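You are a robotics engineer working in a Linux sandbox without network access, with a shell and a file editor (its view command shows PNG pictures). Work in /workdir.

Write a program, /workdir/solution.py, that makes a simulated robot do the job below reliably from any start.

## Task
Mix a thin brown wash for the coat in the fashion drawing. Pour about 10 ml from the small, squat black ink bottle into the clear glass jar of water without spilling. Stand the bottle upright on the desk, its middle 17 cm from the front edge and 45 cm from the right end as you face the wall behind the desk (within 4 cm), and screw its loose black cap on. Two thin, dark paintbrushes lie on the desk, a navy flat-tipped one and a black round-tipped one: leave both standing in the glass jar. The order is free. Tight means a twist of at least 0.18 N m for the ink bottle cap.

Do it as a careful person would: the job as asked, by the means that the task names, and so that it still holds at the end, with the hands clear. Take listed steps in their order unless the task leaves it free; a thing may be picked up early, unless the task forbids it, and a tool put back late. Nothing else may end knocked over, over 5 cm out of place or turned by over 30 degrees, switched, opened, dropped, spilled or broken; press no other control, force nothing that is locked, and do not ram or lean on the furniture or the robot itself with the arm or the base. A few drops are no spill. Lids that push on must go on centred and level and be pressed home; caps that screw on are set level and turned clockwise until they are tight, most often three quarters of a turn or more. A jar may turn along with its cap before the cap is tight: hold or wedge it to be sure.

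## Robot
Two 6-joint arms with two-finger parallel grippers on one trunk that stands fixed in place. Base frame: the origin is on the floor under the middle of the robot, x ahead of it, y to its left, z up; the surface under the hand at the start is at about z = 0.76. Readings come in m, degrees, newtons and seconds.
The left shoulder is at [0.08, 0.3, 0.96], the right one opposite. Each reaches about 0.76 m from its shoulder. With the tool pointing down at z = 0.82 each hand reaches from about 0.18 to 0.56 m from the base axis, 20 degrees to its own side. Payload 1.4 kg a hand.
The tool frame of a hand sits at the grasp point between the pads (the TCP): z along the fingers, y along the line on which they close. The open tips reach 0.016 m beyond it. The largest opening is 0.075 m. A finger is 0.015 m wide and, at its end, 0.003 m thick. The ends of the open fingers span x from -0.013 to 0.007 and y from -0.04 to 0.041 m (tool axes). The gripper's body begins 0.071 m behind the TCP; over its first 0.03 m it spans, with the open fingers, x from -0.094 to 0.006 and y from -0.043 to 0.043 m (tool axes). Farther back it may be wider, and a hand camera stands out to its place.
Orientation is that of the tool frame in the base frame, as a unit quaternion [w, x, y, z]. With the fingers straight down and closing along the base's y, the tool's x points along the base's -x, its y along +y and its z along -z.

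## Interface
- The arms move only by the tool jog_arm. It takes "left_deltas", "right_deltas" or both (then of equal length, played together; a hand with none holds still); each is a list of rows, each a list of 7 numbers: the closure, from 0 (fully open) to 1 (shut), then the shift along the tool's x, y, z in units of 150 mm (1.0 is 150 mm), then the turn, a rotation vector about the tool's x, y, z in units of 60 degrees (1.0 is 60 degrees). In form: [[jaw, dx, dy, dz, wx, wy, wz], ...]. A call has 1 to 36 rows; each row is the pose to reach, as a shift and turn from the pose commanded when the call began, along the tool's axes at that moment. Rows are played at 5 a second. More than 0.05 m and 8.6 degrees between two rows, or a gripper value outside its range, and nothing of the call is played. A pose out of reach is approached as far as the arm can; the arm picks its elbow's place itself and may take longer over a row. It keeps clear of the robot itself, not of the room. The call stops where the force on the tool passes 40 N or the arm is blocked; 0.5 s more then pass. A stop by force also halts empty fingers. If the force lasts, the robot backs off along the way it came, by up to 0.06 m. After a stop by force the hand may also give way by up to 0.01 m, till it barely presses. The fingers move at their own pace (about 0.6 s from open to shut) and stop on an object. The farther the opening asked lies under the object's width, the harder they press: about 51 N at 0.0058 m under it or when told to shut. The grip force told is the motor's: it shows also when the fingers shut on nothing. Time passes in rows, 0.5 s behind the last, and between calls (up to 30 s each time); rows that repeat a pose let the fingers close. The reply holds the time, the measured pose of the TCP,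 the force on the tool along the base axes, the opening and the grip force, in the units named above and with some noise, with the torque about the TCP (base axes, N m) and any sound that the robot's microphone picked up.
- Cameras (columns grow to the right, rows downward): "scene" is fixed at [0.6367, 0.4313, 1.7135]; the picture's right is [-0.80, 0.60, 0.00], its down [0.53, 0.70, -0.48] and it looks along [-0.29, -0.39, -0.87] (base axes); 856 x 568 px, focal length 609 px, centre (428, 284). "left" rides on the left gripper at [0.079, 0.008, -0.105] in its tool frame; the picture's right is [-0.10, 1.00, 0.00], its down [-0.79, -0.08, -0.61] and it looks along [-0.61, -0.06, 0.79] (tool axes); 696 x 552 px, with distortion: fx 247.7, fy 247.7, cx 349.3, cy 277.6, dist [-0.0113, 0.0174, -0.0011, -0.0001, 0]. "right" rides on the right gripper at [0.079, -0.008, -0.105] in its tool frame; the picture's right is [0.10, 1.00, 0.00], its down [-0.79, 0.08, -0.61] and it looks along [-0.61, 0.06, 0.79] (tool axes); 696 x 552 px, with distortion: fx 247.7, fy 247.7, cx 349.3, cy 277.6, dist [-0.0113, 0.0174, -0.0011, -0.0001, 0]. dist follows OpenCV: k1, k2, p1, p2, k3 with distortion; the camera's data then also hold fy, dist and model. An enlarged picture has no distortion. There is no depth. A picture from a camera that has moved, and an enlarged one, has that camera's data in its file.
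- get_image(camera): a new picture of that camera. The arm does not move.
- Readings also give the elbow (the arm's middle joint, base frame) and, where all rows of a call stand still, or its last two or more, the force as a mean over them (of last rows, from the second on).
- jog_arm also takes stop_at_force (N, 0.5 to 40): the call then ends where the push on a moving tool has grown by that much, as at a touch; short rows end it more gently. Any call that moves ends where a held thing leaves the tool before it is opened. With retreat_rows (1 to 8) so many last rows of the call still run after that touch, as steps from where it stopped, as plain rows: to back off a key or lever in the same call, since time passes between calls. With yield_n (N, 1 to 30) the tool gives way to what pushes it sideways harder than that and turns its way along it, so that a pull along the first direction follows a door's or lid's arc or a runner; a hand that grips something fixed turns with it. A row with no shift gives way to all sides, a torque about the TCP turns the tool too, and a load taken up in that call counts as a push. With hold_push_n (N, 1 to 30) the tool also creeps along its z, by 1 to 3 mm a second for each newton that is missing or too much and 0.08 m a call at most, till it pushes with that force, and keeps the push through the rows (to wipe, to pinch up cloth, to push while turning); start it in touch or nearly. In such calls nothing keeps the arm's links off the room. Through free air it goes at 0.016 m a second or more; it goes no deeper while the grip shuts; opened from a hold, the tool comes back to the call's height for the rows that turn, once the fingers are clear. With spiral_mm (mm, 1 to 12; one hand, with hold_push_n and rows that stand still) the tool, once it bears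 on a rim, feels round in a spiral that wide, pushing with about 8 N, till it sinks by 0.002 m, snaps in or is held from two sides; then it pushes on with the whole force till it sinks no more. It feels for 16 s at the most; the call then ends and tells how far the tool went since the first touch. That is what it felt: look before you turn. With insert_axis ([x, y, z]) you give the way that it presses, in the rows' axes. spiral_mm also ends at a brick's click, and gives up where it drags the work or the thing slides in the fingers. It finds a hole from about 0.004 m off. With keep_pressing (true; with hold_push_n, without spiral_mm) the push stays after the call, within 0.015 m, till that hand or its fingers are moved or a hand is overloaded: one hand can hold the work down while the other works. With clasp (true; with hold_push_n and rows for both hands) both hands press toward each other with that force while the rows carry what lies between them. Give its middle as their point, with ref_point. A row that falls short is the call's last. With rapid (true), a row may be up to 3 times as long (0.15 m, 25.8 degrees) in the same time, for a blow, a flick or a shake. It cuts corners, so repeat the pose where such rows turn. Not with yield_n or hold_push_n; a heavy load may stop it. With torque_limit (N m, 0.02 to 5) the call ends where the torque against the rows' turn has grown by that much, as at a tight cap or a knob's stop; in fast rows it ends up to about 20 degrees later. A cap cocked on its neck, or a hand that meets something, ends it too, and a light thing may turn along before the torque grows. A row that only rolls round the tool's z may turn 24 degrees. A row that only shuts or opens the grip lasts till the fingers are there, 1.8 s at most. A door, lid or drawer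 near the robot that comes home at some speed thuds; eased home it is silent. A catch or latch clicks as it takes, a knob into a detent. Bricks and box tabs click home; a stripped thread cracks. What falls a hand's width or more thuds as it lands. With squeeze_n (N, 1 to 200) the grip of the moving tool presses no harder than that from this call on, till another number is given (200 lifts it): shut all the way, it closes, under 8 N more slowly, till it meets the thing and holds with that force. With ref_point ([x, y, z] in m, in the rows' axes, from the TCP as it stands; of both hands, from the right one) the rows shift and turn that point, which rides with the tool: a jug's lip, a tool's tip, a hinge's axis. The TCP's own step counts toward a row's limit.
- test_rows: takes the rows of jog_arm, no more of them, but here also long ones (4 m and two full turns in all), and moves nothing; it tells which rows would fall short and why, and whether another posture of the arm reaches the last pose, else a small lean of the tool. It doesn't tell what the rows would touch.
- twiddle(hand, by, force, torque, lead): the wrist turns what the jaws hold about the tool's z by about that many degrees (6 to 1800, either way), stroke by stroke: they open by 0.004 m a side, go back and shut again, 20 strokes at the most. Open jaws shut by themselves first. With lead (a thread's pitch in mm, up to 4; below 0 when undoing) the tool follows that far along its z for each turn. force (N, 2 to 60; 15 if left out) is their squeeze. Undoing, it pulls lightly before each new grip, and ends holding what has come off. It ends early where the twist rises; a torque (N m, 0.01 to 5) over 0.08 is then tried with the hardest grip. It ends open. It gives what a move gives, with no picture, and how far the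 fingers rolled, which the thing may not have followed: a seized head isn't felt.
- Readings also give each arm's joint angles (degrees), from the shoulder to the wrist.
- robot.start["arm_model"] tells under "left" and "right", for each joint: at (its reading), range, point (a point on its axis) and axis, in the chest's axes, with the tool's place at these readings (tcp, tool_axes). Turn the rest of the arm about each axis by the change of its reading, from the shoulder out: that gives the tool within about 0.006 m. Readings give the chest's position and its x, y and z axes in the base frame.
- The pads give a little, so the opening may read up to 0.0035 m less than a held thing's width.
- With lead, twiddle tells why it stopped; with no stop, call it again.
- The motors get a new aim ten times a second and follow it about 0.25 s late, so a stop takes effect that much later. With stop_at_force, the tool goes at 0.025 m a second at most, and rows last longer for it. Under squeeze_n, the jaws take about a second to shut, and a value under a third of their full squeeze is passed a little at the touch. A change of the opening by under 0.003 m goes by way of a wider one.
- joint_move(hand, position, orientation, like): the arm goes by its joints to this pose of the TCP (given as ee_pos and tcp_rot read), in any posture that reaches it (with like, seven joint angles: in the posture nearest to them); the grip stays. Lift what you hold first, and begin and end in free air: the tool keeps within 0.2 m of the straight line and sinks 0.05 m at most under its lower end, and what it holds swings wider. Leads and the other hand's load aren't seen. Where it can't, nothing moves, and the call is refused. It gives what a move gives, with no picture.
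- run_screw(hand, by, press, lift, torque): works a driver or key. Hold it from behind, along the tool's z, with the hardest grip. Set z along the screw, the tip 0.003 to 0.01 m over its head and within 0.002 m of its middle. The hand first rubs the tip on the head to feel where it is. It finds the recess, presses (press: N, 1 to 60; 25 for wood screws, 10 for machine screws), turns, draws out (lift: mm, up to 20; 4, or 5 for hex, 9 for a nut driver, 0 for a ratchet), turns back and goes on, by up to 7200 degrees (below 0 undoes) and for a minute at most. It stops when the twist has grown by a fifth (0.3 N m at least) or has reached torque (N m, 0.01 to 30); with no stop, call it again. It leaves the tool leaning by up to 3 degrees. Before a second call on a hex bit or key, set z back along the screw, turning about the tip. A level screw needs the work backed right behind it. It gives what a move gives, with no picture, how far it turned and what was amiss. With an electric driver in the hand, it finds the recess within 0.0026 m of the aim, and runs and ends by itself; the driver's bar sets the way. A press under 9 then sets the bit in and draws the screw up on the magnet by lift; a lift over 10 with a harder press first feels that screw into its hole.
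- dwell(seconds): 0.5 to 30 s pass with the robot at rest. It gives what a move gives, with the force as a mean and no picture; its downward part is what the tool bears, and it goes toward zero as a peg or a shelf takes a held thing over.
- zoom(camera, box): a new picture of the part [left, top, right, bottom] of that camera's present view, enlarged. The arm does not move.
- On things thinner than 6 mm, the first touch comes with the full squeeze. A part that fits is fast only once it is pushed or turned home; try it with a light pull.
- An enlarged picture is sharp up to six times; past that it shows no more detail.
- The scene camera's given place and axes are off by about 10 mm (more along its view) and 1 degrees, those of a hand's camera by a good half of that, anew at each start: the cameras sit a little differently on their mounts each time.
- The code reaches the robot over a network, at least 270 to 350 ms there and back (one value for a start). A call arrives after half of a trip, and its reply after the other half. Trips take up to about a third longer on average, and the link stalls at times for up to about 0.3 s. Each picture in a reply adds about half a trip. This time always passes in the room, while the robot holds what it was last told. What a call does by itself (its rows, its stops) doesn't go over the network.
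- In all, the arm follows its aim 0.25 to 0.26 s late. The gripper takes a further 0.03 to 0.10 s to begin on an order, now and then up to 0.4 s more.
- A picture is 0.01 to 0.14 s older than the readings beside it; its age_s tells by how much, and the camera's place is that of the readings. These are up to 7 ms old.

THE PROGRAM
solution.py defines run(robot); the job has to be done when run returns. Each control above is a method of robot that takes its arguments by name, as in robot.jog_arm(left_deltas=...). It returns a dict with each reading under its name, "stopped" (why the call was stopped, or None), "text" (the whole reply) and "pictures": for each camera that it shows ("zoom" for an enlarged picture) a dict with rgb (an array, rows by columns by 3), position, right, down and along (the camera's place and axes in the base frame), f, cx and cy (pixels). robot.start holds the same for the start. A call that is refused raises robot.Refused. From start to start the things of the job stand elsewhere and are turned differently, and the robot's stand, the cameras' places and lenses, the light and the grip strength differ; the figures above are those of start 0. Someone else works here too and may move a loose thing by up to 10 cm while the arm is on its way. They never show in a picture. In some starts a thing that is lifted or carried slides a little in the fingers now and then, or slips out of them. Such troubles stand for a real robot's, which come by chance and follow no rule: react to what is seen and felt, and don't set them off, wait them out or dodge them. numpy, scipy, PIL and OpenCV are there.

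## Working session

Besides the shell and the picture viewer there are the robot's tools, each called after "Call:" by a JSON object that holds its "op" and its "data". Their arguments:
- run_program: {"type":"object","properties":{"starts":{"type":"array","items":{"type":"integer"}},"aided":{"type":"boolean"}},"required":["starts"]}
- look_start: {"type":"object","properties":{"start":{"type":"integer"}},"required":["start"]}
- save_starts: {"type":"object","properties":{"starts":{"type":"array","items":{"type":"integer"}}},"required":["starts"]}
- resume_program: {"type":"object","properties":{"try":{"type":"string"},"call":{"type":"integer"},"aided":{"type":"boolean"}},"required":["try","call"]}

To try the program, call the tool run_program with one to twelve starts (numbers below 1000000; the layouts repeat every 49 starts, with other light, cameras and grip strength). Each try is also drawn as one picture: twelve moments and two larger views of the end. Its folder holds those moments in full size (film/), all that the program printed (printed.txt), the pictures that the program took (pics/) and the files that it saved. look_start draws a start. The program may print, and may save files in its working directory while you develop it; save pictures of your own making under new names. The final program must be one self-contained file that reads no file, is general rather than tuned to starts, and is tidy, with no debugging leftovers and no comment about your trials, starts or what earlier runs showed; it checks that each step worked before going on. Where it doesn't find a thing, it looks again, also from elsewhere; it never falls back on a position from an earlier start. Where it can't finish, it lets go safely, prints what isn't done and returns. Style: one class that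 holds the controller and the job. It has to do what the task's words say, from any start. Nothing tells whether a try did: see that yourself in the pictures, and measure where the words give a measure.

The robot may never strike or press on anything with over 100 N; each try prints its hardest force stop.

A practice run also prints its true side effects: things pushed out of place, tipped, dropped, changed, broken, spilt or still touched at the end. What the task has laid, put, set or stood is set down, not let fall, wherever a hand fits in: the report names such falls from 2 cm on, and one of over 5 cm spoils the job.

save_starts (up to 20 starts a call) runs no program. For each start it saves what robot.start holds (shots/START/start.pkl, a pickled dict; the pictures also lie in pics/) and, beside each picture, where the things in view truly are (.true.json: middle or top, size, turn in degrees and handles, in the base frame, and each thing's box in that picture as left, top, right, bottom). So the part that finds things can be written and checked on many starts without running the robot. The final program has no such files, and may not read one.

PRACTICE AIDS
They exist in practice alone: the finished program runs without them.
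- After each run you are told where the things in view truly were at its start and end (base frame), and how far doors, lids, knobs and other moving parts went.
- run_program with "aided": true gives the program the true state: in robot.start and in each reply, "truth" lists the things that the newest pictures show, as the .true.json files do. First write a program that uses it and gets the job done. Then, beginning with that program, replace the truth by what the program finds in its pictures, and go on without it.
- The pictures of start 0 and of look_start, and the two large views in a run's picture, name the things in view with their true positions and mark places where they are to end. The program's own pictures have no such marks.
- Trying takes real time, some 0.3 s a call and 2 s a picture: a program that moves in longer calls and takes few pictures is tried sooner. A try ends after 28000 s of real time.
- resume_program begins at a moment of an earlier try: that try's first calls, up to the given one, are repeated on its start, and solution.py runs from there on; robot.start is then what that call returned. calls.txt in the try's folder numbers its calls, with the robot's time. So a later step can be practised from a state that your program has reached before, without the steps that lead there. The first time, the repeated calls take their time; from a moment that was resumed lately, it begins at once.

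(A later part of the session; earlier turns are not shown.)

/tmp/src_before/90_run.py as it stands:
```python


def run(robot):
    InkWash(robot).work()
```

```bash
cd /workdir && cat dev/devbase.py dev/full.py dev/mock.py dev/build.sh dev/mk.sh dev/py dev/ed.py
```

```text
# ================= dev harness
import pickle, time, traceback, os


def START0():
    return pickle.load(open('/workdir/shots/0/start.pkl', 'rb'))


class Slim(pickle.Pickler):
    def reducer_override(self, o):
        if isinstance(o, SimpleNamespace) and hasattr(o, 'rgb'):
            return SimpleNamespace, (), {k: v for k, v in vars(o).items() if not (isinstance(v, np.ndarray) and v.shape[:2] == o.rgb.shape[:2] and k not in ('rgb', 'clear'))}
        return NotImplemented


def views_in(o):
    if isinstance(o, SimpleNamespace) and hasattr(o, 'rgb'): yield o
    elif isinstance(o, dict):
        for v in o.values(): yield from views_in(v)
    elif isinstance(o, (list, tuple)):
        for v in o: yield from views_in(v)


def fatten(v):
    if not hasattr(v, 'light'):
        for k, x in vars(make_view(dict(rgb=v.rgb, f=v.f, cx=0, cy=0), v.T)).items():
            if not hasattr(v, k): setattr(v, k, x)


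class Dev(InkWash):
    count = 0
    log = None

    def call(self, name, **a):
        r = super().call(name, **a)
        self.count += 1
        if self.log is not None and 'left_ee_pos' in r:
            self.log.append(dict(n=self.count, name=name, args={k: v for k, v in a.items() if 'deltas' not in k},
                                 r={k: v for k, v in r.items() if k not in ('pictures',)},
                                 aim={h: np.array(self.aim[h]) for h in SIDE}))
        return r

    def dump(self, name, **extra):
        d = {k: v for k, v in vars(self).items() if k not in ('robot',)}
        d['count'] = self.count
        d['plan'] = None
        with open(name + '.pkl', 'wb') as f:
            Slim(f).dump((d, extra))
        print('DUMP', name, 'after call', self.count, 't', self.now['time_s'])

    @classmethod
    def restore(cls, robot, path):
        self = cls.__new__(cls)
        d, extra = pickle.load(open(path, 'rb'))
        d.pop('lead', None); d.pop('load', None); d.setdefault('command', dict(d['aim']))
        InkWash.__init__(self, SimpleNamespace(start=START0())); d.pop('plan'); vars(self).update(d)
        for v in views_in((d, extra)): fatten(v)
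        self.robot = robot
        return self, extra


def save(name, view):
    cv2.imwrite(name + '.png', np.ascontiguousarray(view.rgb[..., ::-1]))

def tru(reply, *names):
    return [t for t in reply.get('truth', []) if any(n in t['name'] for n in names)]

np.set_printoptions(precision=3, suppress=True, linewidth=200)


def setup(robot, path):
    job, ex = Dev.restore(robot, path); job.log = []
    views = ex['tiles'] + ex['views']
    job.desk = find_desk([ex['whole']] + views)[0]; job.floor = DESK + 0.008
    pl = search_plan(job.desk, 0.002)
    job.water = find_jar(views, pl); job.jar = on_desk(job.water); job.bottle = find_bottle(views, pl)
    job.cap = find_cap(views, search_plan(job.desk, 0.001))
    job.posts = dict(jar=(job.jar, 0.042, DESK + 0.11), bottle=(job.bottle, 0.024, DESK + 0.05))
    desk, known = from_above(views, job.plan, 0.004, ('desk',))
    lit = ((desk < 0.5) & known & (np.linalg.norm(job.plan.points - job.cap, axis=-1) > 0.0165)).astype(np.float32)
    job.litter = cv2.GaussianBlur(lit, (0, 0), 1.5)
    return job


def marked(name, view, T, profile):
    im = np.ascontiguousarray(view.rgb[..., ::-1]).copy()
    for p in project(view, outline(view, T, profile)[0]): cv2.circle(im, tuple(int(x) for x in np.clip(p + .5, -99, 9999)), 1, (0, 255, 0), -1)
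    cv2.imwrite(name + '.png', im)


def close(job, name, hand, T, spread, profile=CAP, more=()):
    v = job.zoom(hand, job.camera(hand), around(apply(T, profile[-1, 1] / 2 * EZ), profile[:, 0].max() + 0.015), 116)
    N, sup = fit_shape([v, *more], T, profile, spread, 0.005)
    marked(name, v, N, profile); D = inv(T) @ N
    print(name, 'sup %.2f' % sup, D[:3, 3] * 1000, turn_of(D[:3, :3]))
    return N


def state(job, h, tag='', names=('ink bottle',)):
    r = job.now; T = job.tcp(h)
    print(tag, 'p', np.round(T[:3, 3] * 1000, 1), 'yaw %.1f tilt %.1f' % (heading_of(T[:3, 0]), np.degrees(np.arccos(-T[2, 2]))), 'lead', np.round(job.lead(h), 2), 'F', r.get(h + '_mean force', r[h + '_force']), 'M', r[h + '_torque'], r['stopped'] or '',
          [(t['centre'], t['yaw'], t['tilt']) for t in tru(r, *names)], [l for l in r['text'].split('\n') if 'sound' in l or 'heard' in l])


def key_of(r): return np.r_[r['time_s'] / 1000, r['left_ee_pos'], r['right_ee_pos']]


def resumed(cls, robot):
    import glob
    k = key_of(robot.start)
    best = min(glob.glob('/workdir/runs/*/*.key'), key=lambda f: (round(np.abs(np.loadtxt(f) - k).max(), 5), -os.path.getmtime(f)))
    print('resuming', best, np.abs(np.loadtxt(best) - k).max())
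    job, ex = cls.restore(robot, best[:-4] + '.pkl'); job.log = None
    return job, ex


TRUE = {'bottle': 'ink bottle', 'cap': 'ink bottle cap', 'jar': 'jar of clean water', 'black brush': 'black round brush', 'navy brush': 'navy flat brush'}


class Talk(Dev):
    shots = 0
    def say(self, *a): print('[%d %.0fs]' % (self.count, self.now['time_s']), *a)
    def dump(self, name, **extra):
        fixes = self.fixes
        self.fixes = [SimpleNamespace(hand=v.hand, q=v.q, slack=v.slack, T=v.T, match=v.match) for v in fixes]
        super().dump(name, **extra); np.savetxt(name + '.key', key_of(self.now)); self.fixes = fixes
    def call(self, name, **a):
        r = super().call(name, **a)
        for l in r.get('text', '').split('\n'):
            if 'sound' in l.lower() or 'heard' in l or 'microphone' in l: self.say('SOUND', l)
        if r.get('stopped'): self.say('STOPPED', r['stopped'])
        if r.get('truth') and 'pictures' in r and r['pictures']: self.truth = {t['name']: t for t in r['truth']}
        return r
    def true(self, name):
        t = getattr(self, 'truth', {}).get(TRUE[name]); return t and (t['centre'], t.get('yaw'), t.get('tilt'))
    def zoom(self, *a):
        self.last = super().zoom(*a); return self.last
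    def close_up(self, hand, name, T, *a, **k):
        global fit_shape
        real, got = fit_shape, []
        def spy(*a, **k): r = real(*a, **k); got.append((a[0], *r)); return r
        fit_shape = spy
        try: N = super().close_up(hand, name, T, *a, **k)
        finally: fit_shape = real
        for views, M, sup in got:
            D = inv(T) @ M
            for i, v in enumerate(views): marked('c%03d_%d_%s' % (self.count, i, name[:5]), v, M, self.shape(name))
            self.say('close', hand, name, 'held' if self.held[hand] and self.held[hand].name == name else '', 'sup %.2f' % sup, np.round(D[:3, 3] * 1000, 1), np.round(turn_of(D[:3, :3]), 1), 'at', np.round(M[:3, 3], 4), 'tilt %.1f' % tilt_of(M), self.true(name) or '')
        return N
    def confirm_jar(self, *a):
        d = super().confirm_jar(*a); self.say('jar moved %.1f' % (d * 1000), np.round(self.place('jar'), 4), self.true('jar') or ''); return d
    def hold(self, hand, name, *a, **k):
        try: return super().hold(hand, name, *a, **k)
        finally: self.say('hold', hand, name, self.opening(hand), self.now[hand + '_finger_force'], 'lean %.0f' % tilt_of(self.tcp(hand)), 'F', self.now[hand + '_force'])
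    def twist(self, hand):
        m = super().twist(hand); o = OTHER[hand]
        self.say('twist %.2f other %.2f' % (m, np.dot(self.now[o + '_torque'], self.tcp(hand)[:3, 2])), 'lead', np.round(self.lead(hand), 1), np.round(self.lead(o), 1), 'F', self.now[hand + '_force']); return m
    def bear_down(self, hand, force):
        super().bear_down(hand, force); h = self.held[hand]
        self.say('press', force, self.now[hand + '_force'], 'z %.1f' % (((self.tcp(hand) @ h.T) if h else self.tcp(hand))[2, 3] * 1000 - 760))
    def take_stock(self, views):
        super().take_stock(views); self.say('stock', {k: np.round(T[:3, 3], 3).tolist() for k, T in self.where.items()}, 'level %.4f' % (self.level or 0), 'cap z', self.where['cap'][2, 2] if 'cap' in self.where else None)
    def recover(self):
        traceback.print_exc(file=__import__('sys').stdout, limit=-3)
        self.dump('trouble%03d' % self.count); super().recover()
    def see_standing(self, *a):
        n = super().see_standing(*a); self.say('standing', n); return n


def staged(name):
    def method(self, *a, **k):
        if name in STAGES: self.dump('%s%03d' % (name, self.count))
        self.say('>', name, *[x for x in a if isinstance(x, str)])
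        return getattr(super(Talk, self), name)(*a, **k)
    setattr(Talk, name, method)
STAGES = ('pour', 'screw_cap_on', 'tighten_cap', 'stand_brush')
for _n in STAGES + ('pick', 'put', 'drag_cap', 'hand_over', 'set_cap_on', 'run_cap_down', 'carry', 'let_go', 'look_around'): staged(_n)

def run(robot):
    if robot.start['time_s'] > 1:
        job, ex = resumed(Talk, robot)
        if 'views' in ex:
            views = ex['tiles'] + ex['views']; job.desk = find_desk([ex['whole']] + views)[0]; job.survey = lambda: views
        else:
            job.survey = lambda: None
            stock = job.take_stock
            job.take_stock = lambda v: v and stock(v)
        dump = job.dump
        def clean(*a, **k):
            keep = {n: vars(job).pop(n) for n in ('survey', 'take_stock', 'dump', 'last') if n in vars(job)}
            dump(*a, **k); vars(job).update(keep)
        job.dump = clean
    else:
        job = Talk(robot)
    try: job.work()
    except Exception: traceback.print_exc(file=__import__('sys').stdout)
    job.say('END', job.done, np.round(apply(inv(job.desk), job.where['bottle'][:3, 3]), 3) if 'bottle' in job.where else None)
from ld import *
import core, time, sys, traceback, os
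core.bending = lambda hand, q: np.zeros(np.shape(q))
class Refused(Exception): pass
class Fake:
    Refused = Refused
    def __init__(s, st):
        s.start = st; s.q = {}; s.t = 0; s.n = 0; s.op = {h: 0.075 for h in SIDE}; s.width = {h: 0 for h in SIDE}
        for h in SIDE: s.q[h] = qs(st, h)
        s.cmd = dict(s.q); s.watch = None; s.keep = {h: 0 for h in SIDE}
    def reply(s):
        r = dict(stopped=None, time_s=s.t, text=''); s.n += 1; s.t += 0.4
        for h in SIDE:
            q, k = s.q[h], SIDE[h]
            r[h + '_joint angles'] = [-k * q[0], q[1], 0, q[2], q[3], 90 - k * q[4], -k * q[5]]
            r[h + '_ee_pos'] = forward(h, q)[:3, 3]; r[h + '_opening'] = s.op[h]
            r[h + '_torque'] = -0.6 * forward(h, q)[:3, 2]; r[h + '_force'] = np.zeros(3); r[h + '_finger_force'] = 0
        return r
    def dwell(s, seconds): s.t += seconds; return s.reply()
    def joint_move(s, hand, **a): s.cmd[hand] = s.q[hand]; return s.reply()
    def jog_arm(s, **a):
        for h in SIDE:
            if h + '_deltas' not in a: continue
            rows = np.array(a[h + '_deltas']); assert np.isfinite(rows).all() and 1 <= len(rows) <= 36, rows
            T = pose(turned(rows[:, 4:] * 60), rows[:, 1:4] * 0.15); P = np.r_[np.eye(4)[None], T]
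            if np.linalg.norm(np.diff(P[:, :3, 3], axis=0), axis=1).max() > 0.05 or np.linalg.norm(turn_of((inv(P[:-1]) @ P[1:])[:, :3, :3]), axis=1).max() > 8.6: raise Refused('row too long')
            Q = inverse(h, forward(h, s.cmd[h]) @ T); assert np.isfinite(Q).all(), 'unreachable'
            for q in Q: s.q[h] = np.clip(s.q[h], q - 0.75 * FRICTION, q + 0.75 * FRICTION)
            s.cmd[h] = Q[-1]; s.t += len(rows) / 5 + 0.5
            if rows[-1, 0] < 0.99: s.keep[h] = 0
            s.op[h] = max((1 - rows[-1, 0]) * 0.075, s.width[h], s.keep[h])
            if s.watch: s.watch(h, Q)
        return s.reply()
_g = {}
def gaps0():
    if not _g:
        if os.path.exists('/tmp/gaps0.pkl'): _g.update(pickle.load(open('/tmp/gaps0.pkl', 'rb')))
        else:
            job, ex = survey(2); views = ex['tiles'] + ex['views']; job.desk = find_desk([ex['whole']] + views)[0]
            bare, known = from_above(views, job.plan, 0.004, ('desk',))
            job.take_stock(views)
            _g.update(bare=bare, known=known, desk=job.desk, where=job.where, plan=job.plan); pickle.dump(_g, open('/tmp/gaps0.pkl', 'wb'))
    return _g
class Mock(InkWash):
    def __init__(j, s, change=None):
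        super().__init__(Fake(start(s))); j.s = s; j.change = change; j.notes = []; j.least = 1
    def survey(j):
        j.desk = deskT(j.s)
        for h in SIDE: j.anchor(h); j.slide(h, shifted(j.tcp(h), 0.035 * EZ)); j.park(h)
    def take_stock(j, views):
        t = truth(j.s); g = gaps0(); M = j.desk @ inv(g['desk'])
        j.note('jar', pose(p=on_desk(t['jar of clean water']['centre']))); j.note('bottle', pose(p=on_desk(t['ink bottle']['centre'])))
        j.note('cap', pose(p=on_desk(t['ink bottle cap']['centre']))); j.level = DESK + 0.06
        for n in BRUSHES: j.note(n, M @ g['where'][n])
        P = apply(inv(M), j.plan.points); clutter = sample((g['bare'] < 0.5) & g['known'], cells(g['plan'], P)) > 0.5
        for n, r in (('jar', 0.09), ('bottle', 0.05), ('cap', 0.017)): clutter &= np.linalg.norm(P - g['where'][n][:3, 3], axis=-1) > r
        x, y, _ = np.moveaxis(apply(inv(j.desk), j.plan.points), -1, 0)
        j.gaps = ndimage.distance_transform_edt(~ndimage.binary_opening(clutter) & (x > 0) & (y > 0)).astype(np.float32) * j.plan.step
        j.floor = LOW_FLOOR
        if j.change: j.change(j)
    def look(j, *a, **k): return 1
    def zoom(j, *a, **k): return None
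    def look_around(j): pass
    def confirm_jar(j, *a): return 0
    def close_up(j, hand, name, T, *a, **k): return T
    def shut(j, hand, name, width): j.robot.width[hand] = width - 0.001; super().shut(hand, name, width); j.robot.width[hand] = 0; j.robot.keep[hand] = width - 0.001
    def twist(j, hand): return 1
    def tighten_cap(j):
        b = j.best_brace(on_desk(j.place('bottle'))); j.notes.append('brace%.1f%s' % (b[0], (b[1] or '-')[0])); super().tighten_cap()
    def count_standing(j):
        hand = min(SIDE, key=lambda hand: np.linalg.norm(shoulder(hand) - j.place('jar'))); j.park(OTHER[hand])
        assert j.observe(hand, j.place('jar') + 0.1 * EZ) , 'cannot observe'
        j.park(hand)
        for along in (0.125, 0.14, 0.16):
            p = apply(j.last_dip, along * EZ); p = p + 0.6 * (p - j.place('jar')) * (1, 1, 0); j.posts[f'h{along}'] = (p, 0.006, p[2])
        return 2
    def best_dip(j, hand, held):
        r = super().best_dip(hand, held); j.last_dip = r[1][1] @ held.T; return r
    def pick(j, hand, name, grasp, *a, **k):
        j.notes.append(f"{name[:6]}:{hand[0]}{tilt_of(grasp):.0f}"); return super().pick(hand, name, grasp, *a, **k)
    def drag_cap(j, hand): r = super().drag_cap(hand); j.notes.append(('drag' if r else 'nodrag') + hand[0]); return r
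    def attempt(j, step, *a):
        try: step(*a)
        except (RuntimeError, Refused) as e:
            j.notes.append('TROUBLE ' + str(e))
            if os.environ.get('TB'): traceback.print_exc()
            raise SystemError
def go(s, change=None, cls=None):
    j = (cls or Mock)(s, change); t = time.process_time()
    try: j.work()
    except SystemError: pass
    except Exception: traceback.print_exc()
    b = apply(inv(j.desk), j.where['bottle'][:3, 3]) - GOAL if 'bottle' in j.where else None
    print(s, len(j.done), ' '.join(j.notes), 'calls', j.robot.n, 'T %.0f cpu %.0f' % (j.robot.t, time.process_time() - t), None if b is None else np.round(b[:2] * 1000), flush=True)
    return j
if __name__ == '__main__':
    for s in map(int, sys.argv[1:]): go(s)
#!/bin/bash
cd /workdir; cat src/[1-8]*.py ${1:-src/90_run.py} > solution.py; cat src/[1-8]*.py > dev/core.py; python3 -m py_compile solution.py && echo built
#!/bin/bash
cd /workdir; cat dev/devbase.py $1 > /tmp/tail.py; dev/build.sh /tmp/tail.py
#!/bin/bash
cd /workdir; PYTHONPATH=$PYTHONPATH:/workdir/dev exec python3 "$@"
def edit(p, *pairs):
    s=open(p).read()
    for a,b in pairs:
        assert s.count(a)==1, (p,a,s.count(a))
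        s=s.replace(a,b)
    open(p,'w').write(s)
def between(p,a,b,new):
    s=open(p).read(); i=s.index(a); j=s.index(b,i) if b else len(s)
    open(p,'w').write(s[:i]+new+s[j:])
```

```bash
cd /workdir && export OMP_NUM_THREADS=1 OPENBLAS_NUM_THREADS=1; dev/build.sh; (dev/py dev/mock.py $(seq 0 2 48) > /tmp/m0.txt 2>&1 &) ; dev/py dev/mock.py $(seq 1 2 47) > /tmp/m1.txt 2>&1; sleep 20; cat /tmp/m0.txt /tmp/m1.txt | grep -v "job is done" | sort -n
```

```text
built
0 8 bottle:r8 cap:l43 brace1.2r bottle:r0 black :l10 navy b:r0 calls 131 T 400 cpu 11 [-0. -0.]
1 8 bottle:r0 bottle:l8 cap:l50 brace1.5r bottle:r0 black :l20 navy b:l10 calls 148 T 436 cpu 11 [-0. -0.]
2 8 bottle:r8 dragl cap:l43 brace0.9r bottle:r0 black :l20 navy b:r10 calls 142 T 438 cpu 16 [-0. -0.]
3 8 bottle:r0 cap:l43 brace1.5r black :l10 navy b:r0 calls 121 T 378 cpu 8 [-21.  -0.]
4 8 bottle:r0 nodragl dragr cap:r43 cap:r0 brace1.3r black :l20 navy b:l10 calls 140 T 422 cpu 9 [-21.   0.]
5 8 bottle:r49 bottle:r8 cap:l40 brace1.2l bottle:r30 black :l0 navy b:r20 calls 144 T 427 cpu 10 [-0.  0.]
6 8 bottle:r8 cap:l50 brace0.9r bottle:r0 black :l20 navy b:l10 calls 131 T 398 cpu 12 [-0. -0.]
7 8 bottle:r8 cap:l43 brace1.1r bottle:r0 black :l10 navy b:r0 calls 138 T 410 cpu 11 [-0. -0.]
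8 8 bottle:r0 nodragl dragr cap:r43 cap:r0 brace1.3r black :l20 navy b:l10 calls 142 T 424 cpu 9 [-21.   0.]
9 8 bottle:r42 bottle:r8 cap:l40 brace1.2l bottle:r30 black :l0 navy b:r20 calls 144 T 424 cpu 10 [-0.  0.]
10 8 bottle:r0 cap:l43 brace1.5r black :l10 navy b:r0 calls 116 T 361 cpu 8 [-22.   2.]
11 8 bottle:r0 cap:l43 brace1.5r black :l10 navy b:r0 calls 118 T 375 cpu 8 [-21.   2.]
12 8 bottle:r8 cap:l43 brace1.1r bottle:r0 black :l10 navy b:r0 calls 130 T 394 cpu 11 [-0. -0.]
13 8 bottle:r8 cap:l40 brace1.0r black :l0 navy b:r10 calls 127 T 368 cpu 9 [ -2. -18.]
14 8 bottle:r8 cap:l43 brace0.8r bottle:r0 black :l10 navy b:r0 calls 130 T 402 cpu 12 [-0. -0.]
15 8 bottle:r0 cap:l43 brace1.5r black :l10 navy b:r0 calls 116 T 369 cpu 8 [-21.   0.]
16 8 bottle:r8 cap:l50 brace1.0r bottle:r0 black :l20 navy b:l10 calls 131 T 392 cpu 11 [-0. -0.]
17 8 bottle:r0 cap:l43 brace1.5r bottle:r0 black :l10 navy b:r0 calls 134 T 408 cpu 11 [-0. -0.]
18 8 bottle:r8 cap:l43 brace1.3r bottle:r42 black :l10 navy b:r0 calls 134 T 409 cpu 11 [-0.  0.]
19 8 bottle:r8 dragl cap:l43 brace1.0r bottle:r0 black :l20 navy b:l10 calls 140 T 437 cpu 11 [-0. -0.]
20 8 bottle:r0 cap:l50 brace1.1r bottle:r0 black :l20 navy b:l10 calls 130 T 395 cpu 11 [-0. -0.]
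21 8 bottle:r0 cap:l43 brace1.5r black :l10 navy b:r0 calls 119 T 371 cpu 9 [-21.   2.]
22 8 bottle:r8 cap:l43 brace1.5r bottle:r0 black :l10 navy b:r0 calls 131 T 395 cpu 10 [-0. -0.]
23 8 bottle:r0 cap:l40 brace1.5r black :l0 navy b:r10 calls 116 T 371 cpu 10 [19.  2.]
24 8 bottle:r0 bottle:l8 nodragl dragr cap:r45 cap:r0 brace1.5r bottle:r0 black :l20 navy b:l10 calls 173 T 507 cpu 13 [-0. -0.]
25 8 bottle:r8 cap:l43 brace1.5r black :l0 navy b:r0 navy b:r10 calls 130 T 391 cpu 15 [19.  2.]
26 8 bottle:r0 cap:l45 brace1.5r black :l10 navy b:r0 calls 117 T 374 cpu 8 [-21.  -0.]
27 8 bottle:r0 cap:l45 brace1.5r black :l10 navy b:r0 calls 116 T 372 cpu 8 [-21.   0.]
28 8 bottle:r49 bottle:r8 cap:l40 brace1.2l bottle:r30 black :l0 navy b:r30 calls 149 T 439 cpu 11 [0. 0.]
29 8 bottle:r42 bottle:r8 cap:l40 brace1.2l bottle:r30 black :l0 navy b:r40 calls 140 T 419 cpu 11 [0. 0.]
30 8 bottle:r0 dragl cap:l43 brace1.5r bottle:r0 black :l20 navy b:l10 calls 147 T 440 cpu 10 [-0. -0.]
31 8 bottle:r8 cap:l47 brace1.0r bottle:r0 black :l10 navy b:r10 calls 132 T 390 cpu 11 [-0. -0.]
32 4 bottle:r8 nodragl cap:r35 cap:r0 brace1.0r TROUBLE the right hand finds no free way calls 79 T 259 cpu 19 [ 39. 240.]
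33 8 bottle:r0 cap:l45 brace1.5r black :l10 navy b:r0 calls 119 T 373 cpu 9 [-21.  -0.]
34 8 bottle:r8 dragl cap:l43 brace1.0r bottle:r0 black :l20 navy b:r10 calls 140 T 423 cpu 13 [-0. -0.]
35 8 bottle:r8 dragl cap:l43 brace1.0r bottle:r0 black :l20 navy b:r10 calls 142 T 421 cpu 11 [-0. -0.]
36 8 bottle:r8 cap:l47 brace1.3r bottle:r0 black :l10 navy b:r10 calls 136 T 398 cpu 10 [-0. -0.]
37 8 bottle:r8 dragl cap:l43 brace1.2r bottle:r0 black :l20 navy b:r10 calls 139 T 422 cpu 12 [-0. -0.]
38 8 bottle:r8 dragl cap:l43 brace0.9r bottle:r0 black :l20 navy b:l10 calls 141 T 430 cpu 12 [-0. -0.]
39 8 bottle:r8 dragl cap:l43 brace0.8r bottle:r0 black :l20 navy b:l10 calls 142 T 426 cpu 12 [-0. -0.]
40 8 bottle:r0 nodragl dragr cap:r45 cap:r0 brace1.5r black :l20 navy b:l10 calls 146 T 431 cpu 10 [-21.   0.]
41 8 bottle:r49 bottle:r8 cap:l40 brace1.2l bottle:r30 black :l0 navy b:r20 calls 145 T 430 cpu 11 [-0.  0.]
42 8 bottle:r0 cap:l40 brace1.5r black :l0 navy b:r10 calls 117 T 373 cpu 10 [19.  2.]
43 8 bottle:l8 nodragr cap:l40 cap:l0 brace1.5l black :l10 navy b:l0 navy b:l30 calls 148 T 435 cpu 15 [ 2. 22.]
44 8 bottle:r8 dragl cap:l43 brace1.1r bottle:r0 black :l20 navy b:r10 calls 144 T 442 cpu 12 [-0. -0.]
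45 8 bottle:r8 cap:l43 brace0.9r bottle:r0 black :l0 navy b:r0 calls 131 T 392 cpu 19 [-0. -0.]
46 8 bottle:r8 dragl cap:l43 brace1.4r bottle:r0 black :l20 navy b:l10 calls 143 T 430 cpu 11 [-0. -0.]
47 8 bottle:r8 cap:l50 brace0.6r bottle:r0 black :l20 navy b:r10 calls 135 T 405 cpu 11 [-0. -0.]
48 8 bottle:r8 cap:l43 brace1.0r bottle:r0 black :l10 navy b:r0 calls 130 T 392 cpu 12 [-0. -0.]
```

```bash
cd /workdir && cat src/30_vision.py src/40_find.py src/42_things.py
```

```text
# ---------------------------------------------------------------- pictures

def make_view(picture, T=None):
    """A picture with its lens and pose, and with its colours sorted."""
    if T is None:
        u, _, v = np.linalg.svd(np.c_[picture['right'], picture['down'], picture['along']])
        T = pose(u @ v, picture['position'])
    rgb = np.asarray(picture['rgb'])
    log = np.log(cv2.GaussianBlur(rgb.astype(np.float32), (0, 0), 0.8) + 4)
    red, yellow = log[..., 0] - log[..., 1], log[..., 1] - log[..., 2]
    desk = (red > 0.1) & (red < 0.56) & (yellow > 0.54) & (log[..., 0] > 4.1)
    grey = rgb.astype(np.float32) @ np.float32([0.35, 0.5, 0.15]) + 5
    bright = grey / desk_level(grey, desk, np.percentile(grey, 70))
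    pale = 1 - yellow / desk_level(yellow, desk, 0.75)
    return SimpleNamespace(
        rgb=rgb, T=T, f=picture['f'], centre=np.array([picture['cx'], picture['cy']]) - 0.5,
        dist=np.asarray(picture.get('dist', np.zeros(5)), float), hand=None, clear=np.ones(rgb.shape[:2], bool),
        desk=desk, light=np.log(grey), bright=bright, dark=np.clip((0.8 - bright) / 0.5, 0, 1), red=red,
        pale=pale, watery=np.clip(pale / 0.24, 0, 1) * np.clip((0.8 - pale) / 0.15, 0, 1) * (bright > 0.5))


def desk_level(image, desk, default):
    """The value that an image has on the bare desk around each pixel."""
    usual = np.median(image[desk]) if desk.mean() > 0.01 else default
    mask = desk.astype(np.float32)
    total, count = (cv2.GaussianBlur(cv2.resize(a, None, fx=0.125, fy=0.125, interpolation=cv2.INTER_AREA), (0, 0), 5)
                    for a in (image * mask, mask))
    return cv2.resize((total + 0.03 * usual) / (count + 0.03), image.shape[::-1])


def project(view, points):
    """Pixels of points in the base frame; far outside the picture for points that it cannot show."""
    X = (np.asarray(points, float) - view.T[:3, 3]) @ view.T[:3, :3]
    z = np.maximum(X[..., 2], 1e-4)
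    x, y = X[..., 0] / z, X[..., 1] / z
    r = np.minimum(x * x + y * y, 4.0)
    k1, k2, p1, p2, _ = view.dist
    g = 1 + k1 * r + k2 * r * r
    uv = np.stack([x * g + 2 * p1 * x * y + p2 * (r + 2 * x * x), y * g + p1 * (r + 2 * y * y) + 2 * p2 * x * y], -1)
    return np.where((r < 4.0)[..., None], view.centre + view.f * uv, -9999.0)


def rays(view, uv):
    """Directions, in the camera's frame, through pixels."""
    n = (np.asarray(uv, float).reshape(-1, 1, 2) - view.centre) / view.f
    n = cv2.undistortPoints(n, np.eye(3), view.dist).reshape(-1, 2)
    return np.c_[n, np.ones(len(n))]


def hit(T, directions, height=0.0):
    """Where a camera's rays meet a level plane."""
    d = directions @ T[:3, :3].T
    return T[:3, 3] + d * ((DESK + height - T[2, 3]) / d[:, 2])[:, None]


def sample(image, uv, outside=0.0):
    """An image's values at pixels of any shape."""
    flat = np.asarray(uv, np.float32).reshape(-1, 2)
    padded = np.zeros((-(-len(flat) // 1024) * 1024, 2), np.float32)
    padded[:len(flat)] = flat
    values = cv2.remap(np.asarray(image, np.float32), padded.reshape(-1, 1024, 2), None, cv2.INTER_LINEAR,
                       borderValue=(outside,) * 4)
    return values.reshape((-1,) + image.shape[2:])[:len(flat)].reshape(uv.shape[:-1] + image.shape[2:])


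def make_plan(low, high, step):
    """A top-down grid on the desk's plane."""
    x, y = np.meshgrid(np.arange(low[0], high[0], step), np.arange(low[1], high[1], step), indexing='ij')
    return SimpleNamespace(low=np.array(low[:2], float), step=step, points=on_desk(np.stack([x, y], -1)))


def cells(plan, points):
    """Where points lie in an image on a grid, as its pixels."""
    return ((points[..., :2] - plan.low) / plan.step)[..., ::-1]


def search_plan(desk, step, near=None, depth=0.54):
    """A grid whose cells are marked where a thing can be within reach, or near a given place."""
    low, high = ((0.0, -0.85), (0.9, 0.85)) if near is None else (near[:2] - 0.24, near[:2] + 0.24)
    plan = make_plan(low, high, step)
    x, y, _ = np.moveaxis(apply(inv(desk), plan.points), -1, 0)
    far = np.min([np.linalg.norm((plan.points - shoulder(hand))[..., :2], axis=-1) for hand in SIDE], axis=0)
    plan.allowed = (x > 0.005) & (x < depth) & (y > 0.02) & (far < 0.82)
    if near is not None:
        plan.allowed &= np.linalg.norm((plan.points - near)[..., :2], axis=-1) < 0.17
    return plan


def footprint(view, points):
    """The size of a pixel on the desk."""
    d = points - view.T[:3, 3]
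    far = np.linalg.norm(d, axis=-1)
    return far / view.f * np.maximum(d @ view.T[:3, 2] / far, 0) ** 1.5 / np.sqrt(np.abs(d[..., 2]) / far)


def blur_within(image, mask, sigma):
    mask = mask.astype(np.float32)
    return cv2.GaussianBlur(image * mask, (0, 0), sigma) / np.maximum(cv2.GaussianBlur(mask, (0, 0), sigma), 1e-4)


def grain(view, plan):
    """The fine pattern of the bare desk from above, and where the view shows it."""
    uv = project(view, plan.points)
    bare = cv2.erode((view.desk & view.clear).astype(np.uint8), np.ones((5, 5), np.uint8))
    mask = (sample(bare, uv) > 0.99) & (footprint(view, plan.points) < 0.003)
    light = sample(view.light, uv)
    pattern = blur_within(light, mask, 0.0012 / plan.step) - blur_within(light, mask, 0.005 / plan.step)
    return np.clip(pattern, -0.025, 0.025) * mask, mask


def match_patches(pattern, mask, reference, half, reach, stride):
    """Pairs of cells at which patches of one pattern recur in another."""
    pairs = []
    filled = cv2.blur(mask.astype(np.float32), (2 * half + 1,) * 2)
    for i, j in zip(*grid(np.arange(half, mask.shape[0] - half, stride), np.arange(half, mask.shape[1] - half, stride))):
        if filled[i, j] < 0.7:
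            continue
        i0, j0 = max(i - half - reach, 0), max(j - half - reach, 0)
        window = reference[i0:i + half + reach + 1, j0:j + half + reach + 1]
        if np.count_nonzero(window) < 0.3 * window.size:
            continue
        r = cv2.matchTemplate(window + 1e-4, pattern[i - half:i + half + 1, j - half:j + half + 1], cv2.TM_CCORR_NORMED)
        a, b = np.unravel_index(r.argmax(), r.shape)
        if r[a, b] > 0.3 and 0 < a < r.shape[0] - 1 and 0 < b < r.shape[1] - 1:
            da = (r[a - 1, b] - r[a + 1, b]) / (2 * (r[a - 1, b] - 2 * r[a, b] + r[a + 1, b]) - 1e-9)
            db = (r[a, b - 1] - r[a, b + 1]) / (2 * (r[a, b - 1] - 2 * r[a, b] + r[a, b + 1]) - 1e-9)
            pairs.append((i, j, i0 + half + a + da, j0 + half + b + db))
    return np.array(pairs).reshape(-1, 4)


def nudged(T, x):
    """A pose turned about its own origin by x[:3] degrees and shifted by x[3:] millimetres."""
    return pose(turned(x[:3]) @ T[:3, :3], T[:3, 3] + np.asarray(x[3:]) / 1000)


def fit_camera(T, directions, points):
    """The camera pose near T whose rays meet the desk at the points, the misses in mm, and the fit's sharpness."""
    for _ in range(4):
        trials = np.array([(hit(nudged(T, x), directions) - points)[:, :2].ravel() * 1000
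                           for x in np.r_[np.zeros((1, 6)), 0.01 * np.eye(6)]])
        weight = 1 / np.sqrt(1 + (trials[0] / max(2 * np.median(np.abs(trials[0])), 0.4)) ** 2)
        J = (trials[1:] - trials[0]).T / 0.01 * weight[:, None]
        T = nudged(T, -np.linalg.solve(J.T @ J + 1e-3 * np.eye(6), J.T @ (trials[0] * weight)))
    return T, (hit(T, directions) - points)[:, :2].ravel() * 1000, J.T @ J


def locate(view, plan, reference, rough):
    """Moves a view to the pose at which it matches the desk's grain; gives the matches, or None."""
    begun = view.T
    stages = ((22, 75, 30, 0.005),) * rough + ((20, 14, 20, 0.002), (16, 4, 14, 0.0012))
    for half, reach, stride, tolerance in stages:
        pairs = match_patches(*grain(view, plan), reference, half, reach, stride)
        seen, true = plan.low + pairs[:, :2] * plan.step, plan.low + pairs[:, 2:] * plan.step
        good = cv2.findHomography(seen, true, cv2.RANSAC, tolerance, maxIters=4000)[1] if len(pairs) >= 10 else None
        if good is None or good.sum() < 9:
            view.T = begun
            return None
        good = good.ravel() > 0
        directions, points = (on_desk(seen[good]) - view.T[:3, 3]) @ view.T[:3, :3], on_desk(true[good])
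        view.T, _, sharpness = fit_camera(view.T, directions, points)
    if len(points) < 30:
        view.T = begun
        return None
    keep = np.linspace(0, len(points) - 1, min(len(points), 150)).astype(int)
    spread = np.sqrt(np.diag(np.linalg.inv(sharpness + 1e-3 * np.eye(6)))) * 0.8
    return SimpleNamespace(directions=directions[keep], points=points[keep], spread=spread)


def finger_tips(views, hand):
    """Rays to the tips of the open fingers, which stay dark while the desk passes behind them."""
    view = SimpleNamespace(**{**vars(views[0]), 'T': camera_mount(hand)})
    light = np.percentile([v.light - np.median(v.light[v.desk]) for v in views], 75, axis=0)
    light = cv2.resize(np.exp(light).astype(np.float32), None, fx=4, fy=4, interpolation=cv2.INTER_CUBIC)
    tips = []
    for u, v in project(view, FINGER_TIPS):
        left, top = int(4 * (u - 45)), int(4 * (v - 45))
        part = light[top:top + 400, left:left + 360]
        dark = part < (np.percentile(part, 3) + np.median(part[:40])) / 2
        labels, count = ndimage.label(dark)
        sizes = ndimage.sum(dark, labels, np.arange(1, count + 1))
        rows, columns = np.nonzero(labels == 1 + np.argmax(sizes))
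        near = rows <= rows.min() + 4
        tips.append(((left + columns[near].mean() + 0.5) / 4 - 0.5, (top + rows.min()) / 4 - 0.5))
    return rays(view, tips)


# ---------------------------------------------------------------- finding things

def find_desk(views):
    """The desk's frame (front right corner, x toward the wall, y to the left), and whether the right end was seen."""
    plan = make_plan((-0.5, -1.3), (1.5, 1.0), 0.005)
    bare, shown = np.zeros(plan.points.shape[:2]), np.zeros(plan.points.shape[:2])
    for view in views:
        uv = project(view, plan.points)
        weight = (footprint(view, plan.points) < 0.008) / (footprint(view, plan.points) + 0.002)
        bare += weight * sample(view.desk, uv)
        shown += weight * sample(view.clear & (view.desk | (view.light > np.median(view.light[view.desk]) - 0.8)), uv)
    desk = ndimage.binary_opening(bare > np.maximum(0.5 * shown, 1), iterations=3)
    labels, count = ndimage.label(desk)
    desk = np.isin(labels, 1 + np.nonzero(ndimage.sum(desk, labels, np.arange(1, count + 1)) > 200)[0])
    beyond = (shown > 1) & (bare < 0.2 * shown)
    rim = plan.points[ndimage.binary_dilation(beyond, iterations=2) & desk & ~ndimage.binary_erosion(desk)][:, :2]
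    inside = plan.points[desk][::3, :2]
    if len(inside) < 500:
        raise RuntimeError('the desk is not in view')

    def edge(normal):
        offset = np.percentile(inside @ normal, 0.3)
        along = rim @ normal
        on = np.abs(along - offset) < 0.008
        return on.sum(), np.median(along[on]) - 0.8 * plan.step if on.any() else offset, rim[on]

    def support(angle):
        count, offset, _ = edge(rot(EZ, angle)[:2, 0])
        return (count + 0.5 * edge(rot(EZ, angle)[:2, 1])[0]) * (offset > 0.05)

    angle = max(np.arange(-62, 62, 0.5), key=support)
    front = edge(rot(EZ, angle)[:2, 0])[2] @ rot(EZ, angle)[:2, :2]
    angle -= np.degrees(np.polyfit(front[:, 1], front[:, 0], 1)[0])
    R = rot(EZ, angle)
    count, right, _ = edge(R[:2, 1])
    return pose(R, R @ (edge(R[:2, 0])[1], right, 0)), count > 20


def pixel_size(view, points):
    return np.linalg.norm(points - view.T[:3, 3], axis=-1) / view.f


def shown(view, points, posts=()):
    """Whether a view shows points: within the picture, not behind an arm and not behind one of the posts."""
    seen = sample(view.clear, project(view, points)) > 0.99
    for centre, radius, top in posts:
        ray = view.T[:3, 3] - points
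        share = ((centre - points)[..., :2] * ray[..., :2]).sum(-1) / (ray[..., :2] ** 2).sum(-1)
        share = np.clip(share, 0, np.maximum((top - points[..., 2]) / np.maximum(ray[..., 2], 1e-3), 0))
        seen &= np.linalg.norm((points + share[..., None] * ray - centre)[..., :2], axis=-1) > radius
    return seen


def from_above(views, plan, height, names, posts=()):
    """The views' images on a level plane, averaged by their sharpness there, and where any view shows it."""
    points = plan.points + height * EZ
    total, count = np.zeros((len(names),) + points.shape[:2], np.float32), np.zeros(points.shape[:2], np.float32)
    for view in views:
        inside = np.argwhere(sample(view.clear, project(view, points[::8, ::8])) > 0)
        if not len(inside):
            continue
        part = tuple(slice(max(8 * a - 8, 0), 8 * b + 9) for a, b in zip(inside.min(0), inside.max(0)))
        p = points[part]
        steep = unit(view.T[:3, 3] - p)[..., 2]
        weight = shown(view, p, posts) * (steep > 0.3) * steep ** 2 / (footprint(view, p) * 1000 + 0.7) ** 2
        uv = project(view, p)
        count[part] += weight
        for image, name in zip(total, names):
            image[part] += weight * sample(getattr(view, name), uv)
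    return *(total / np.maximum(count, 1e-6)), count > 0.01


def ring_mean(image, known, plan, inner, outer):
    """Means over a ring around each cell; zero where too little of the ring is known."""
    steps = np.arange(-int(outer / plan.step), int(outer / plan.step) + 1) * plan.step
    radius = np.hypot(steps[:, None], steps)
    kernel = ((radius >= inner) & (radius <= outer)).astype(np.float32)
    total, count = (cv2.filter2D(a.astype(np.float32), -1, kernel / kernel.sum(), borderType=cv2.BORDER_CONSTANT)
                    for a in (image * known, known))
    return total / np.maximum(count, 0.75)


def peaks(score, plan, least, count=4):
    tops = np.argwhere((score == ndimage.maximum_filter(score, int(0.04 / plan.step))) & (score > least) & plan.allowed)
    return [plan.points[i, j] for i, j in sorted(tops, key=lambda cell: -score[tuple(cell)])[:count]]


def outline(view, T, profile):
    """Points on the outline of a turned shape at T, and the directions that lead out of it across the view."""
    eye = apply(inv(T), view.T[:3, 3])
    out = unit(np.diff(profile, axis=0)[:, ::-1] * (1, -1))
    around = rot(EZ, np.arange(0, 360, 6.0))[:, :, 0]
    facing = out[:, :1] * (around @ eye - profile[:-1, :1]) + out[:, 1:] * (eye[2] - profile[:-1, 1:]) > 0
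    convex = out[:-1, 0] * out[1:, 1] - out[:-1, 1] * out[1:, 0] > 0
    i, j = np.nonzero((facing[:-1] != facing[1:]) & convex[:, None])
    parts = [(profile[i + 1], out[i] + out[i + 1], around[j], np.cross(EZ, around[j]))]
    for a, b, n in zip(profile, profile[1:], out):
        cosine = (n @ a - n[1] * eye[2]) / (n[0] * np.hypot(*eye[:2]) + 1e-12)
        for side in (-1, 1) if abs(cosine) < 1 else ():
            way = rot(EZ, heading_of(eye) + side * np.degrees(np.arccos(cosine)))[:, 0]
            places = np.linspace(a, b, 3 + int(np.linalg.norm(b - a) / 0.0013))[1:-1]
            parts.append((places, *(np.tile(v, (len(places), 1)) for v in (n, way, (b - a)[0] * way + (b - a)[1] * EZ))))
    place, normal, way, tangent = (np.concatenate(column) for column in zip(*parts))
    points = place[:, :1] * way + place[:, 1:] * EZ
    across = unit(np.cross(points - eye, tangent))
    across *= np.sign((across * (normal[:, :1] * way + normal[:, 1:] * EZ)).sum(1))[:, None]
    sight = (points + 0.001 * across)[:, None] + unit(points - eye)[:, None] * np.linspace(-0.05, 0.05, 41)[:, None]
    free = np.all(np.hypot(sight[..., 0], sight[..., 1]) >= np.interp(sight[..., 2], *profile[1:-1].T[::-1], 0, 0), 1)
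    return apply(T, points[free]), across[free] @ T[:3, :3].T


def edges(view, image, points, across, reach, least):
    """How far along the given directions an image falls most steeply; NaN where it falls by less than least."""
    pixel = np.median(pixel_size(view, points))
    step = max(pixel / 2, reach / 30, 0.00012)
    n = int(reach / step) + 1
    uv = project(view, points[:, None] + np.arange(-n - 4, n + 5)[:, None] * step * across[:, None])
    values = sample(image, uv)
    fall = -ndimage.gaussian_filter1d(values, 1.3, order=1)[:, 3:-3]
    k = 1 + np.argmax(fall[:, 1:-1] * (1 - 0.4 * np.linspace(-1, 1, 2 * n + 1) ** 2), axis=1)
    rows = np.arange(len(k))
    a, b, c = (fall[rows, k + d] for d in (-1, 0, 1))
    offset = (k - n - 1 + np.clip((a - c) / np.minimum(2 * (a - 2 * b + c), -1e-9), -0.5, 0.5)) * step
    visible = sample(view.clear, uv)[rows[:, None], k[:, None] + np.arange(7)].min(1) > 0.99
    return np.where(visible & (values[rows, k] - values[rows, k + 6] > least), offset, np.nan), visible, pixel


def fit_shape(views, T, profile, spread, reach, image='dark', least=0.3):
    """Moves a turned shape onto its outline in the views, by turns and shifts along its own axes whose likely
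    sizes are spread (degrees, mm). Gives its pose and the share of the visible outline that was found."""
    spread, moved, found, total = np.maximum(spread, 1e-4), np.zeros(6), 0, 0
    for scale in (1, 0.6, 0.35, 0.2, 0.2):
        rows, found, total = [], 0, 0
        for view in views:
            points, across = outline(view, T, profile)
            if shown(view, points).sum() < 6:
                continue
            offset, visible, pixel = edges(view, getattr(view, image), points, across, max(reach * scale, 0.0012), least)
            good, noise = ~np.isnan(offset), np.hypot(0.25, 500 * pixel)
            local, way = apply(inv(T), points[good]) * 1000, across[good] @ T[:3, :3]
            rows.append(np.c_[np.radians(np.cross(local, way)), way, offset[good] * 1000] / noise)
            found += (np.abs(offset[good]) < 0.0006 + 0.5 * pixel).sum() / noise
            total += max(visible.sum(), 0.4 * len(points)) / noise
        if sum(map(len, rows)) < 12:
            return T, 0.0
        rows, x = np.concatenate(rows), np.zeros(6)
        for _ in range(8):
            miss = rows[:, 6] - rows[:, :6] @ x
            weight = 0.2 / (1 + (miss / max(1.5 * np.median(np.abs(miss)), 0.7)) ** 2) ** 2
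            J = rows[:, :6] * weight[:, None]
            x = np.linalg.solve(J.T @ rows[:, :6] + np.diag(spread ** -2.0), J.T @ rows[:, 6] - moved / spread ** 2)
        T, moved = T @ pose(turned(x[:3]), x[3:] / 1000), moved + x
    return T, found / total


def best_shape(views, places, profile, spread, reach, needed, **options):
    fits = [fit_shape(views, pose(p=place), profile, spread, reach, **options) for place in places]
    T, support = max(fits, key=lambda fit: fit[1], default=(None, 0))
    return T[:3, 3] if support > needed else None


def find_bottle(views, plan, profile, posts=()):
    """The foot of the ink bottle: a black dome with desk around it."""
    dark, desk, known = from_above(views, plan, 0.028, ('dark', 'desk'), posts)
    score = np.minimum(ring_mean(dark, known, plan, 0, 0.014), ring_mean(dark, known, plan, 0.014, 0.02))
    score *= 1 - ring_mean(dark, known, plan, 0.028, 0.038)
    score *= np.minimum(ring_mean(desk, known, plan, 0.032, 0.05) / 0.35, 1)
    return best_shape(views, peaks(score, plan, 0.45), profile, (0, 0, 0, 10, 10, 0), 0.007, 0.5)


def find_cap(views, plan, posts=()):
    """The pose of the cap, a low black ring, with z toward its opening, in which a pale liner shows."""
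    dark, desk, known = from_above(views, plan, 0.007, ('dark', 'desk'), posts)
    score = ring_mean(dark, known, plan, 0.006, 0.0125) * (1 - ring_mean(dark, known, plan, 0.017, 0.023))
    score *= np.minimum(ring_mean(desk, known, plan, 0.018, 0.032) / 0.3, 1)
    foot = best_shape(views, peaks(score, plan, 0.42), CAP, (0, 0, 0, 10, 10, 0), 0.005, 0.45)
    if foot is None:
        return None
    inside = make_plan(foot - 0.012, foot + 0.012, 0.0005)
    bright, radius = from_above(views, inside, 0.008, ('bright',))[0], np.linalg.norm(inside.points - foot, axis=-1)
    open_up = bright[radius < 0.004].mean() - bright[np.abs(radius - 0.0095) < 0.0015].mean() > 0.18
    return pose(p=foot) if open_up else cap_at(foot + CAP_HEIGHT * EZ)


def find_jar(views, plan, level=None, guesses=()):
    """The middle of the water's surface, which is greyer than the desk seen through the glass around it."""
    places = list(guesses)
    for height in (0.045, 0.06, 0.075) if level is None else (level - DESK,):
        watery, desk, known = from_above(views, plan, height, ('watery', 'desk'))
        score = ring_mean(watery, known, plan, 0, 0.034) * (1 - ring_mean(watery, known, plan, 0.043, 0.065))
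        score *= np.minimum(ring_mean(desk, known, plan, 0.05, 0.08) / 0.35, 1)
        places += [place + height * EZ for place in peaks(score, plan, 0.3, 3)]
    surface = np.array([(0, -0.0001), (WATER_RADIUS, -0.0001), (WATER_RADIUS, 0), (0, 0)])
    return best_shape(views, places, surface, (0, 0, 0, 10, 10, 10 if level is None else 0.5), 0.012, 0.35,
                      image='pale', least=0.06)


def rod(begin, end):
    return np.array([(0, begin), (BRUSH_RADIUS, begin), (BRUSH_RADIUS, end), (0, end)])


def lying(point, direction):
    """The frame of a brush that lies on the desk: z along it, x up."""
    direction = unit(direction * (1, 1, 0))
    return pose(np.c_[EZ, np.cross(direction, EZ), direction], on_desk(point, BRUSH_RADIUS))


def rod_pattern(views, T, along, posts=()):
    """Along a frame's z: the brightness across a thin rod against its background, how much paler its middle is,
    and where these are known."""
    points = apply(T, along[:, None] * EZ)
    offsets = np.array([-7, -6, -3.4, -1.4, -0.7, 0, 0.7, 1.4, 3.4, 6, 7]) / 1000
    total, count = np.zeros((2, len(along), len(offsets))), np.zeros(len(along))
    for view in views:
        across = np.cross(T[:3, 2], unit(points - view.T[:3, 3]))
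        strip = points[:, None] + offsets[:, None] * unit(across)[:, None]
        bright, pale = (sample(image, project(view, strip)) for image in (view.bright, view.pale))
        behind = np.minimum(bright[:, :2].mean(1), bright[:, -2:].mean(1))
        weight = shown(view, strip, posts).all(1) * (behind > 0.5) * np.linalg.norm(across, axis=1)
        weight = weight / (pixel_size(view, points) * 1000 + 0.4) ** 3
        total += weight[:, None] * np.array([bright / np.maximum(behind, 0.5)[:, None], pale])
        count += weight
    bright, pale = total / np.maximum(count, 1e-9)[:, None]
    return bright[:, 2:-2], pale[:, 4:-4].mean(1) - pale[:, [0, -1]].max(1), count > 0.02


def match_brush(views, T, name, reach, posts=()):
    """Slides a brush's pattern along a frame's z. Gives the frame at the bristles' tip and the length that fits."""
    ferrule, handle, end, length = BRUSHES[name]
    along = np.arange(-reach - 0.015, reach + length + 0.015, 0.001)
    across, pale, known = rod_pattern(views, T, along, posts)
    core = ndimage.uniform_filter1d(across[:, 2:-2].mean(1), 3)
    dark = np.clip((0.62 - across[:, 1:-1].min(1)) / 0.12, -1, 1)
    if (known & (dark > 0)).sum() < 50:
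        return T, -1.0
    thin = np.clip((across[:, [0, -1]].mean(1) - 0.68) / 0.08, -1, 1)
    metal = np.minimum((core - np.percentile(core[known & (dark > 0)], 40) - 0.06) / 0.06,
                       np.maximum(pale - 0.25, 0.72 - core) / 0.1)
    signs = (np.minimum(-dark, 0), np.zeros(len(along)), np.clip(metal, -1, 1), np.minimum(dark, thin),
             np.clip((core - 1.2) / 0.15, -1, 1))
    s = np.arange(-0.015, length + 0.0145, 0.001)
    part = np.select([s < -0.002, s < ferrule, s < handle, s < end, s < length], range(5), 0)
    sums = np.array([np.correlate(sign * known, 1.0 * (part == k), 'valid') for k, sign in enumerate(signs)]) / 1000
    gain = ndimage.uniform_filter1d((2, 0, 1.5, 1, 1.5) @ sums, 3)
    k = np.argmax(gain)
    return T @ pose(p=(along[k] + 0.015) * EZ), gain[k] if sums[2, k] > -0.004 else 0.0


def align_brush(views, T, name, reach):
    return fit_shape(views, T, rod(*BRUSHES[name][1:3]), (3, 0, 0, 0, 4, 0), reach, least=0.2)[0]


def find_brushes(views, plan, names, posts=()):
    """The frames of brushes on the desk, by name: thin dark rods with a paler ferrule at the bristles' end."""
    bright, known = from_above(views, plan, BRUSH_RADIUS, ('bright',), posts)
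    bright = np.where(known, np.minimum(bright, 1), 0).astype(np.float32)
    beside = cv2.morphologyEx(bright, cv2.MORPH_CLOSE, cv2.getStructuringElement(cv2.MORPH_ELLIPSE, (11, 11)))
    thin = ((bright < 0.72 * beside) & (beside > 0.65) & known & plan.allowed).astype(np.uint8)
    segments = cv2.HoughLinesP(thin, 1, np.pi / 360, 35, minLineLength=45, maxLineGap=6)
    ends = [plan.points[s[1::2], s[0::2]] for s in ([] if segments is None else segments.reshape(-1, 4))]
    lines, fits = [], {name: [(0.1, None, name)] for name in names}
    for a, b in sorted(ends, key=lambda pair: -np.linalg.norm(pair[0] - pair[1])):
        if len(lines) > 24 or any(np.all(np.abs(apply(inv(T), [a, b])[:, 1:]) < (0.005, 0.16)) for T in lines):
            continue
        half = np.linalg.norm(b - a) / 2
        line = fit_shape(views, lying((a + b) / 2, b - a), rod(-half, half), (4, 0, 0, 0, 4, 0), 0.004, least=0.2)[0]
        lines.append(line)
        for name, way in product(names, (line[:3, 2], -line[:3, 2])):
            T, gain = match_brush(views, lying(line[:3, 3] - 0.1 * way, way), name, 0.1, posts)
            if sample(plan.allowed, cells(plan, apply(T, [(0, 0, 0.02), (0, 0, 0.06)]))).all():
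                fits[name].append((gain, T, len(lines)))
    choices = [choice for choice in product(*fits.values()) if len({fit[2] for fit in choice}) == len(choice)]
    best = max(choices, key=lambda choice: sum(fit[0] for fit in choice))
    return {name: align_brush(views, T, name, 0.002) for name, (_, T, _) in zip(names, best) if T is not None}


def find_standing(views, jar):
    """The frames, at the tips, of up to two thin dark handles that lean on the jar's rim."""
    azimuth, skew, tilt = grid(np.arange(0, 360, 3), np.arange(-48, 49, 6), np.arange(4, 36, 2))
    R = rot(EZ, azimuth + skew) @ rot(EY, tilt)
    rim = jar + (JAR_MOUTH - BRUSH_RADIUS) * rot(EZ, azimuth)[..., 0] + JAR_HEIGHT * EZ
    tips = rim - R[..., 2] * (JAR_HEIGHT - JAR_FLOOR) / R[:, 2, 2:]
    poses = pose(R, tips)[np.linalg.norm((tips - jar)[:, :2], axis=1) < WATER_RADIUS + 0.002]
    points = apply(poses, np.linspace(0.075, 0.156, 18)[:, None] * EZ)
    scores = []
    for view in views:
        size = 2 * int(0.006 / pixel_size(view, jar + JAR_HEIGHT * EZ)) + 3
        beside = cv2.morphologyEx(view.bright, cv2.MORPH_CLOSE, cv2.getStructuringElement(cv2.MORPH_ELLIPSE, (size, size)))
        thin = cv2.GaussianBlur(np.clip(2 - 2 * view.bright / beside, 0, 1), (0, 0), size / 14)
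        scores.append(sample(np.where(view.clear, thin, 0.2), project(view, points), 0.2))
    scores, found = np.array(scores), []
    for _ in range(2):
        score = np.sqrt(np.maximum(scores.mean(2), 0)).mean(0) ** 2
        if score.max() < 0.4:
            break
        found.append(poses[np.argmax(score)])
        scores[:, np.linalg.norm(apply(inv(found[-1]), points)[..., :2], axis=-1) < 0.004] = 0.1
    return found
```

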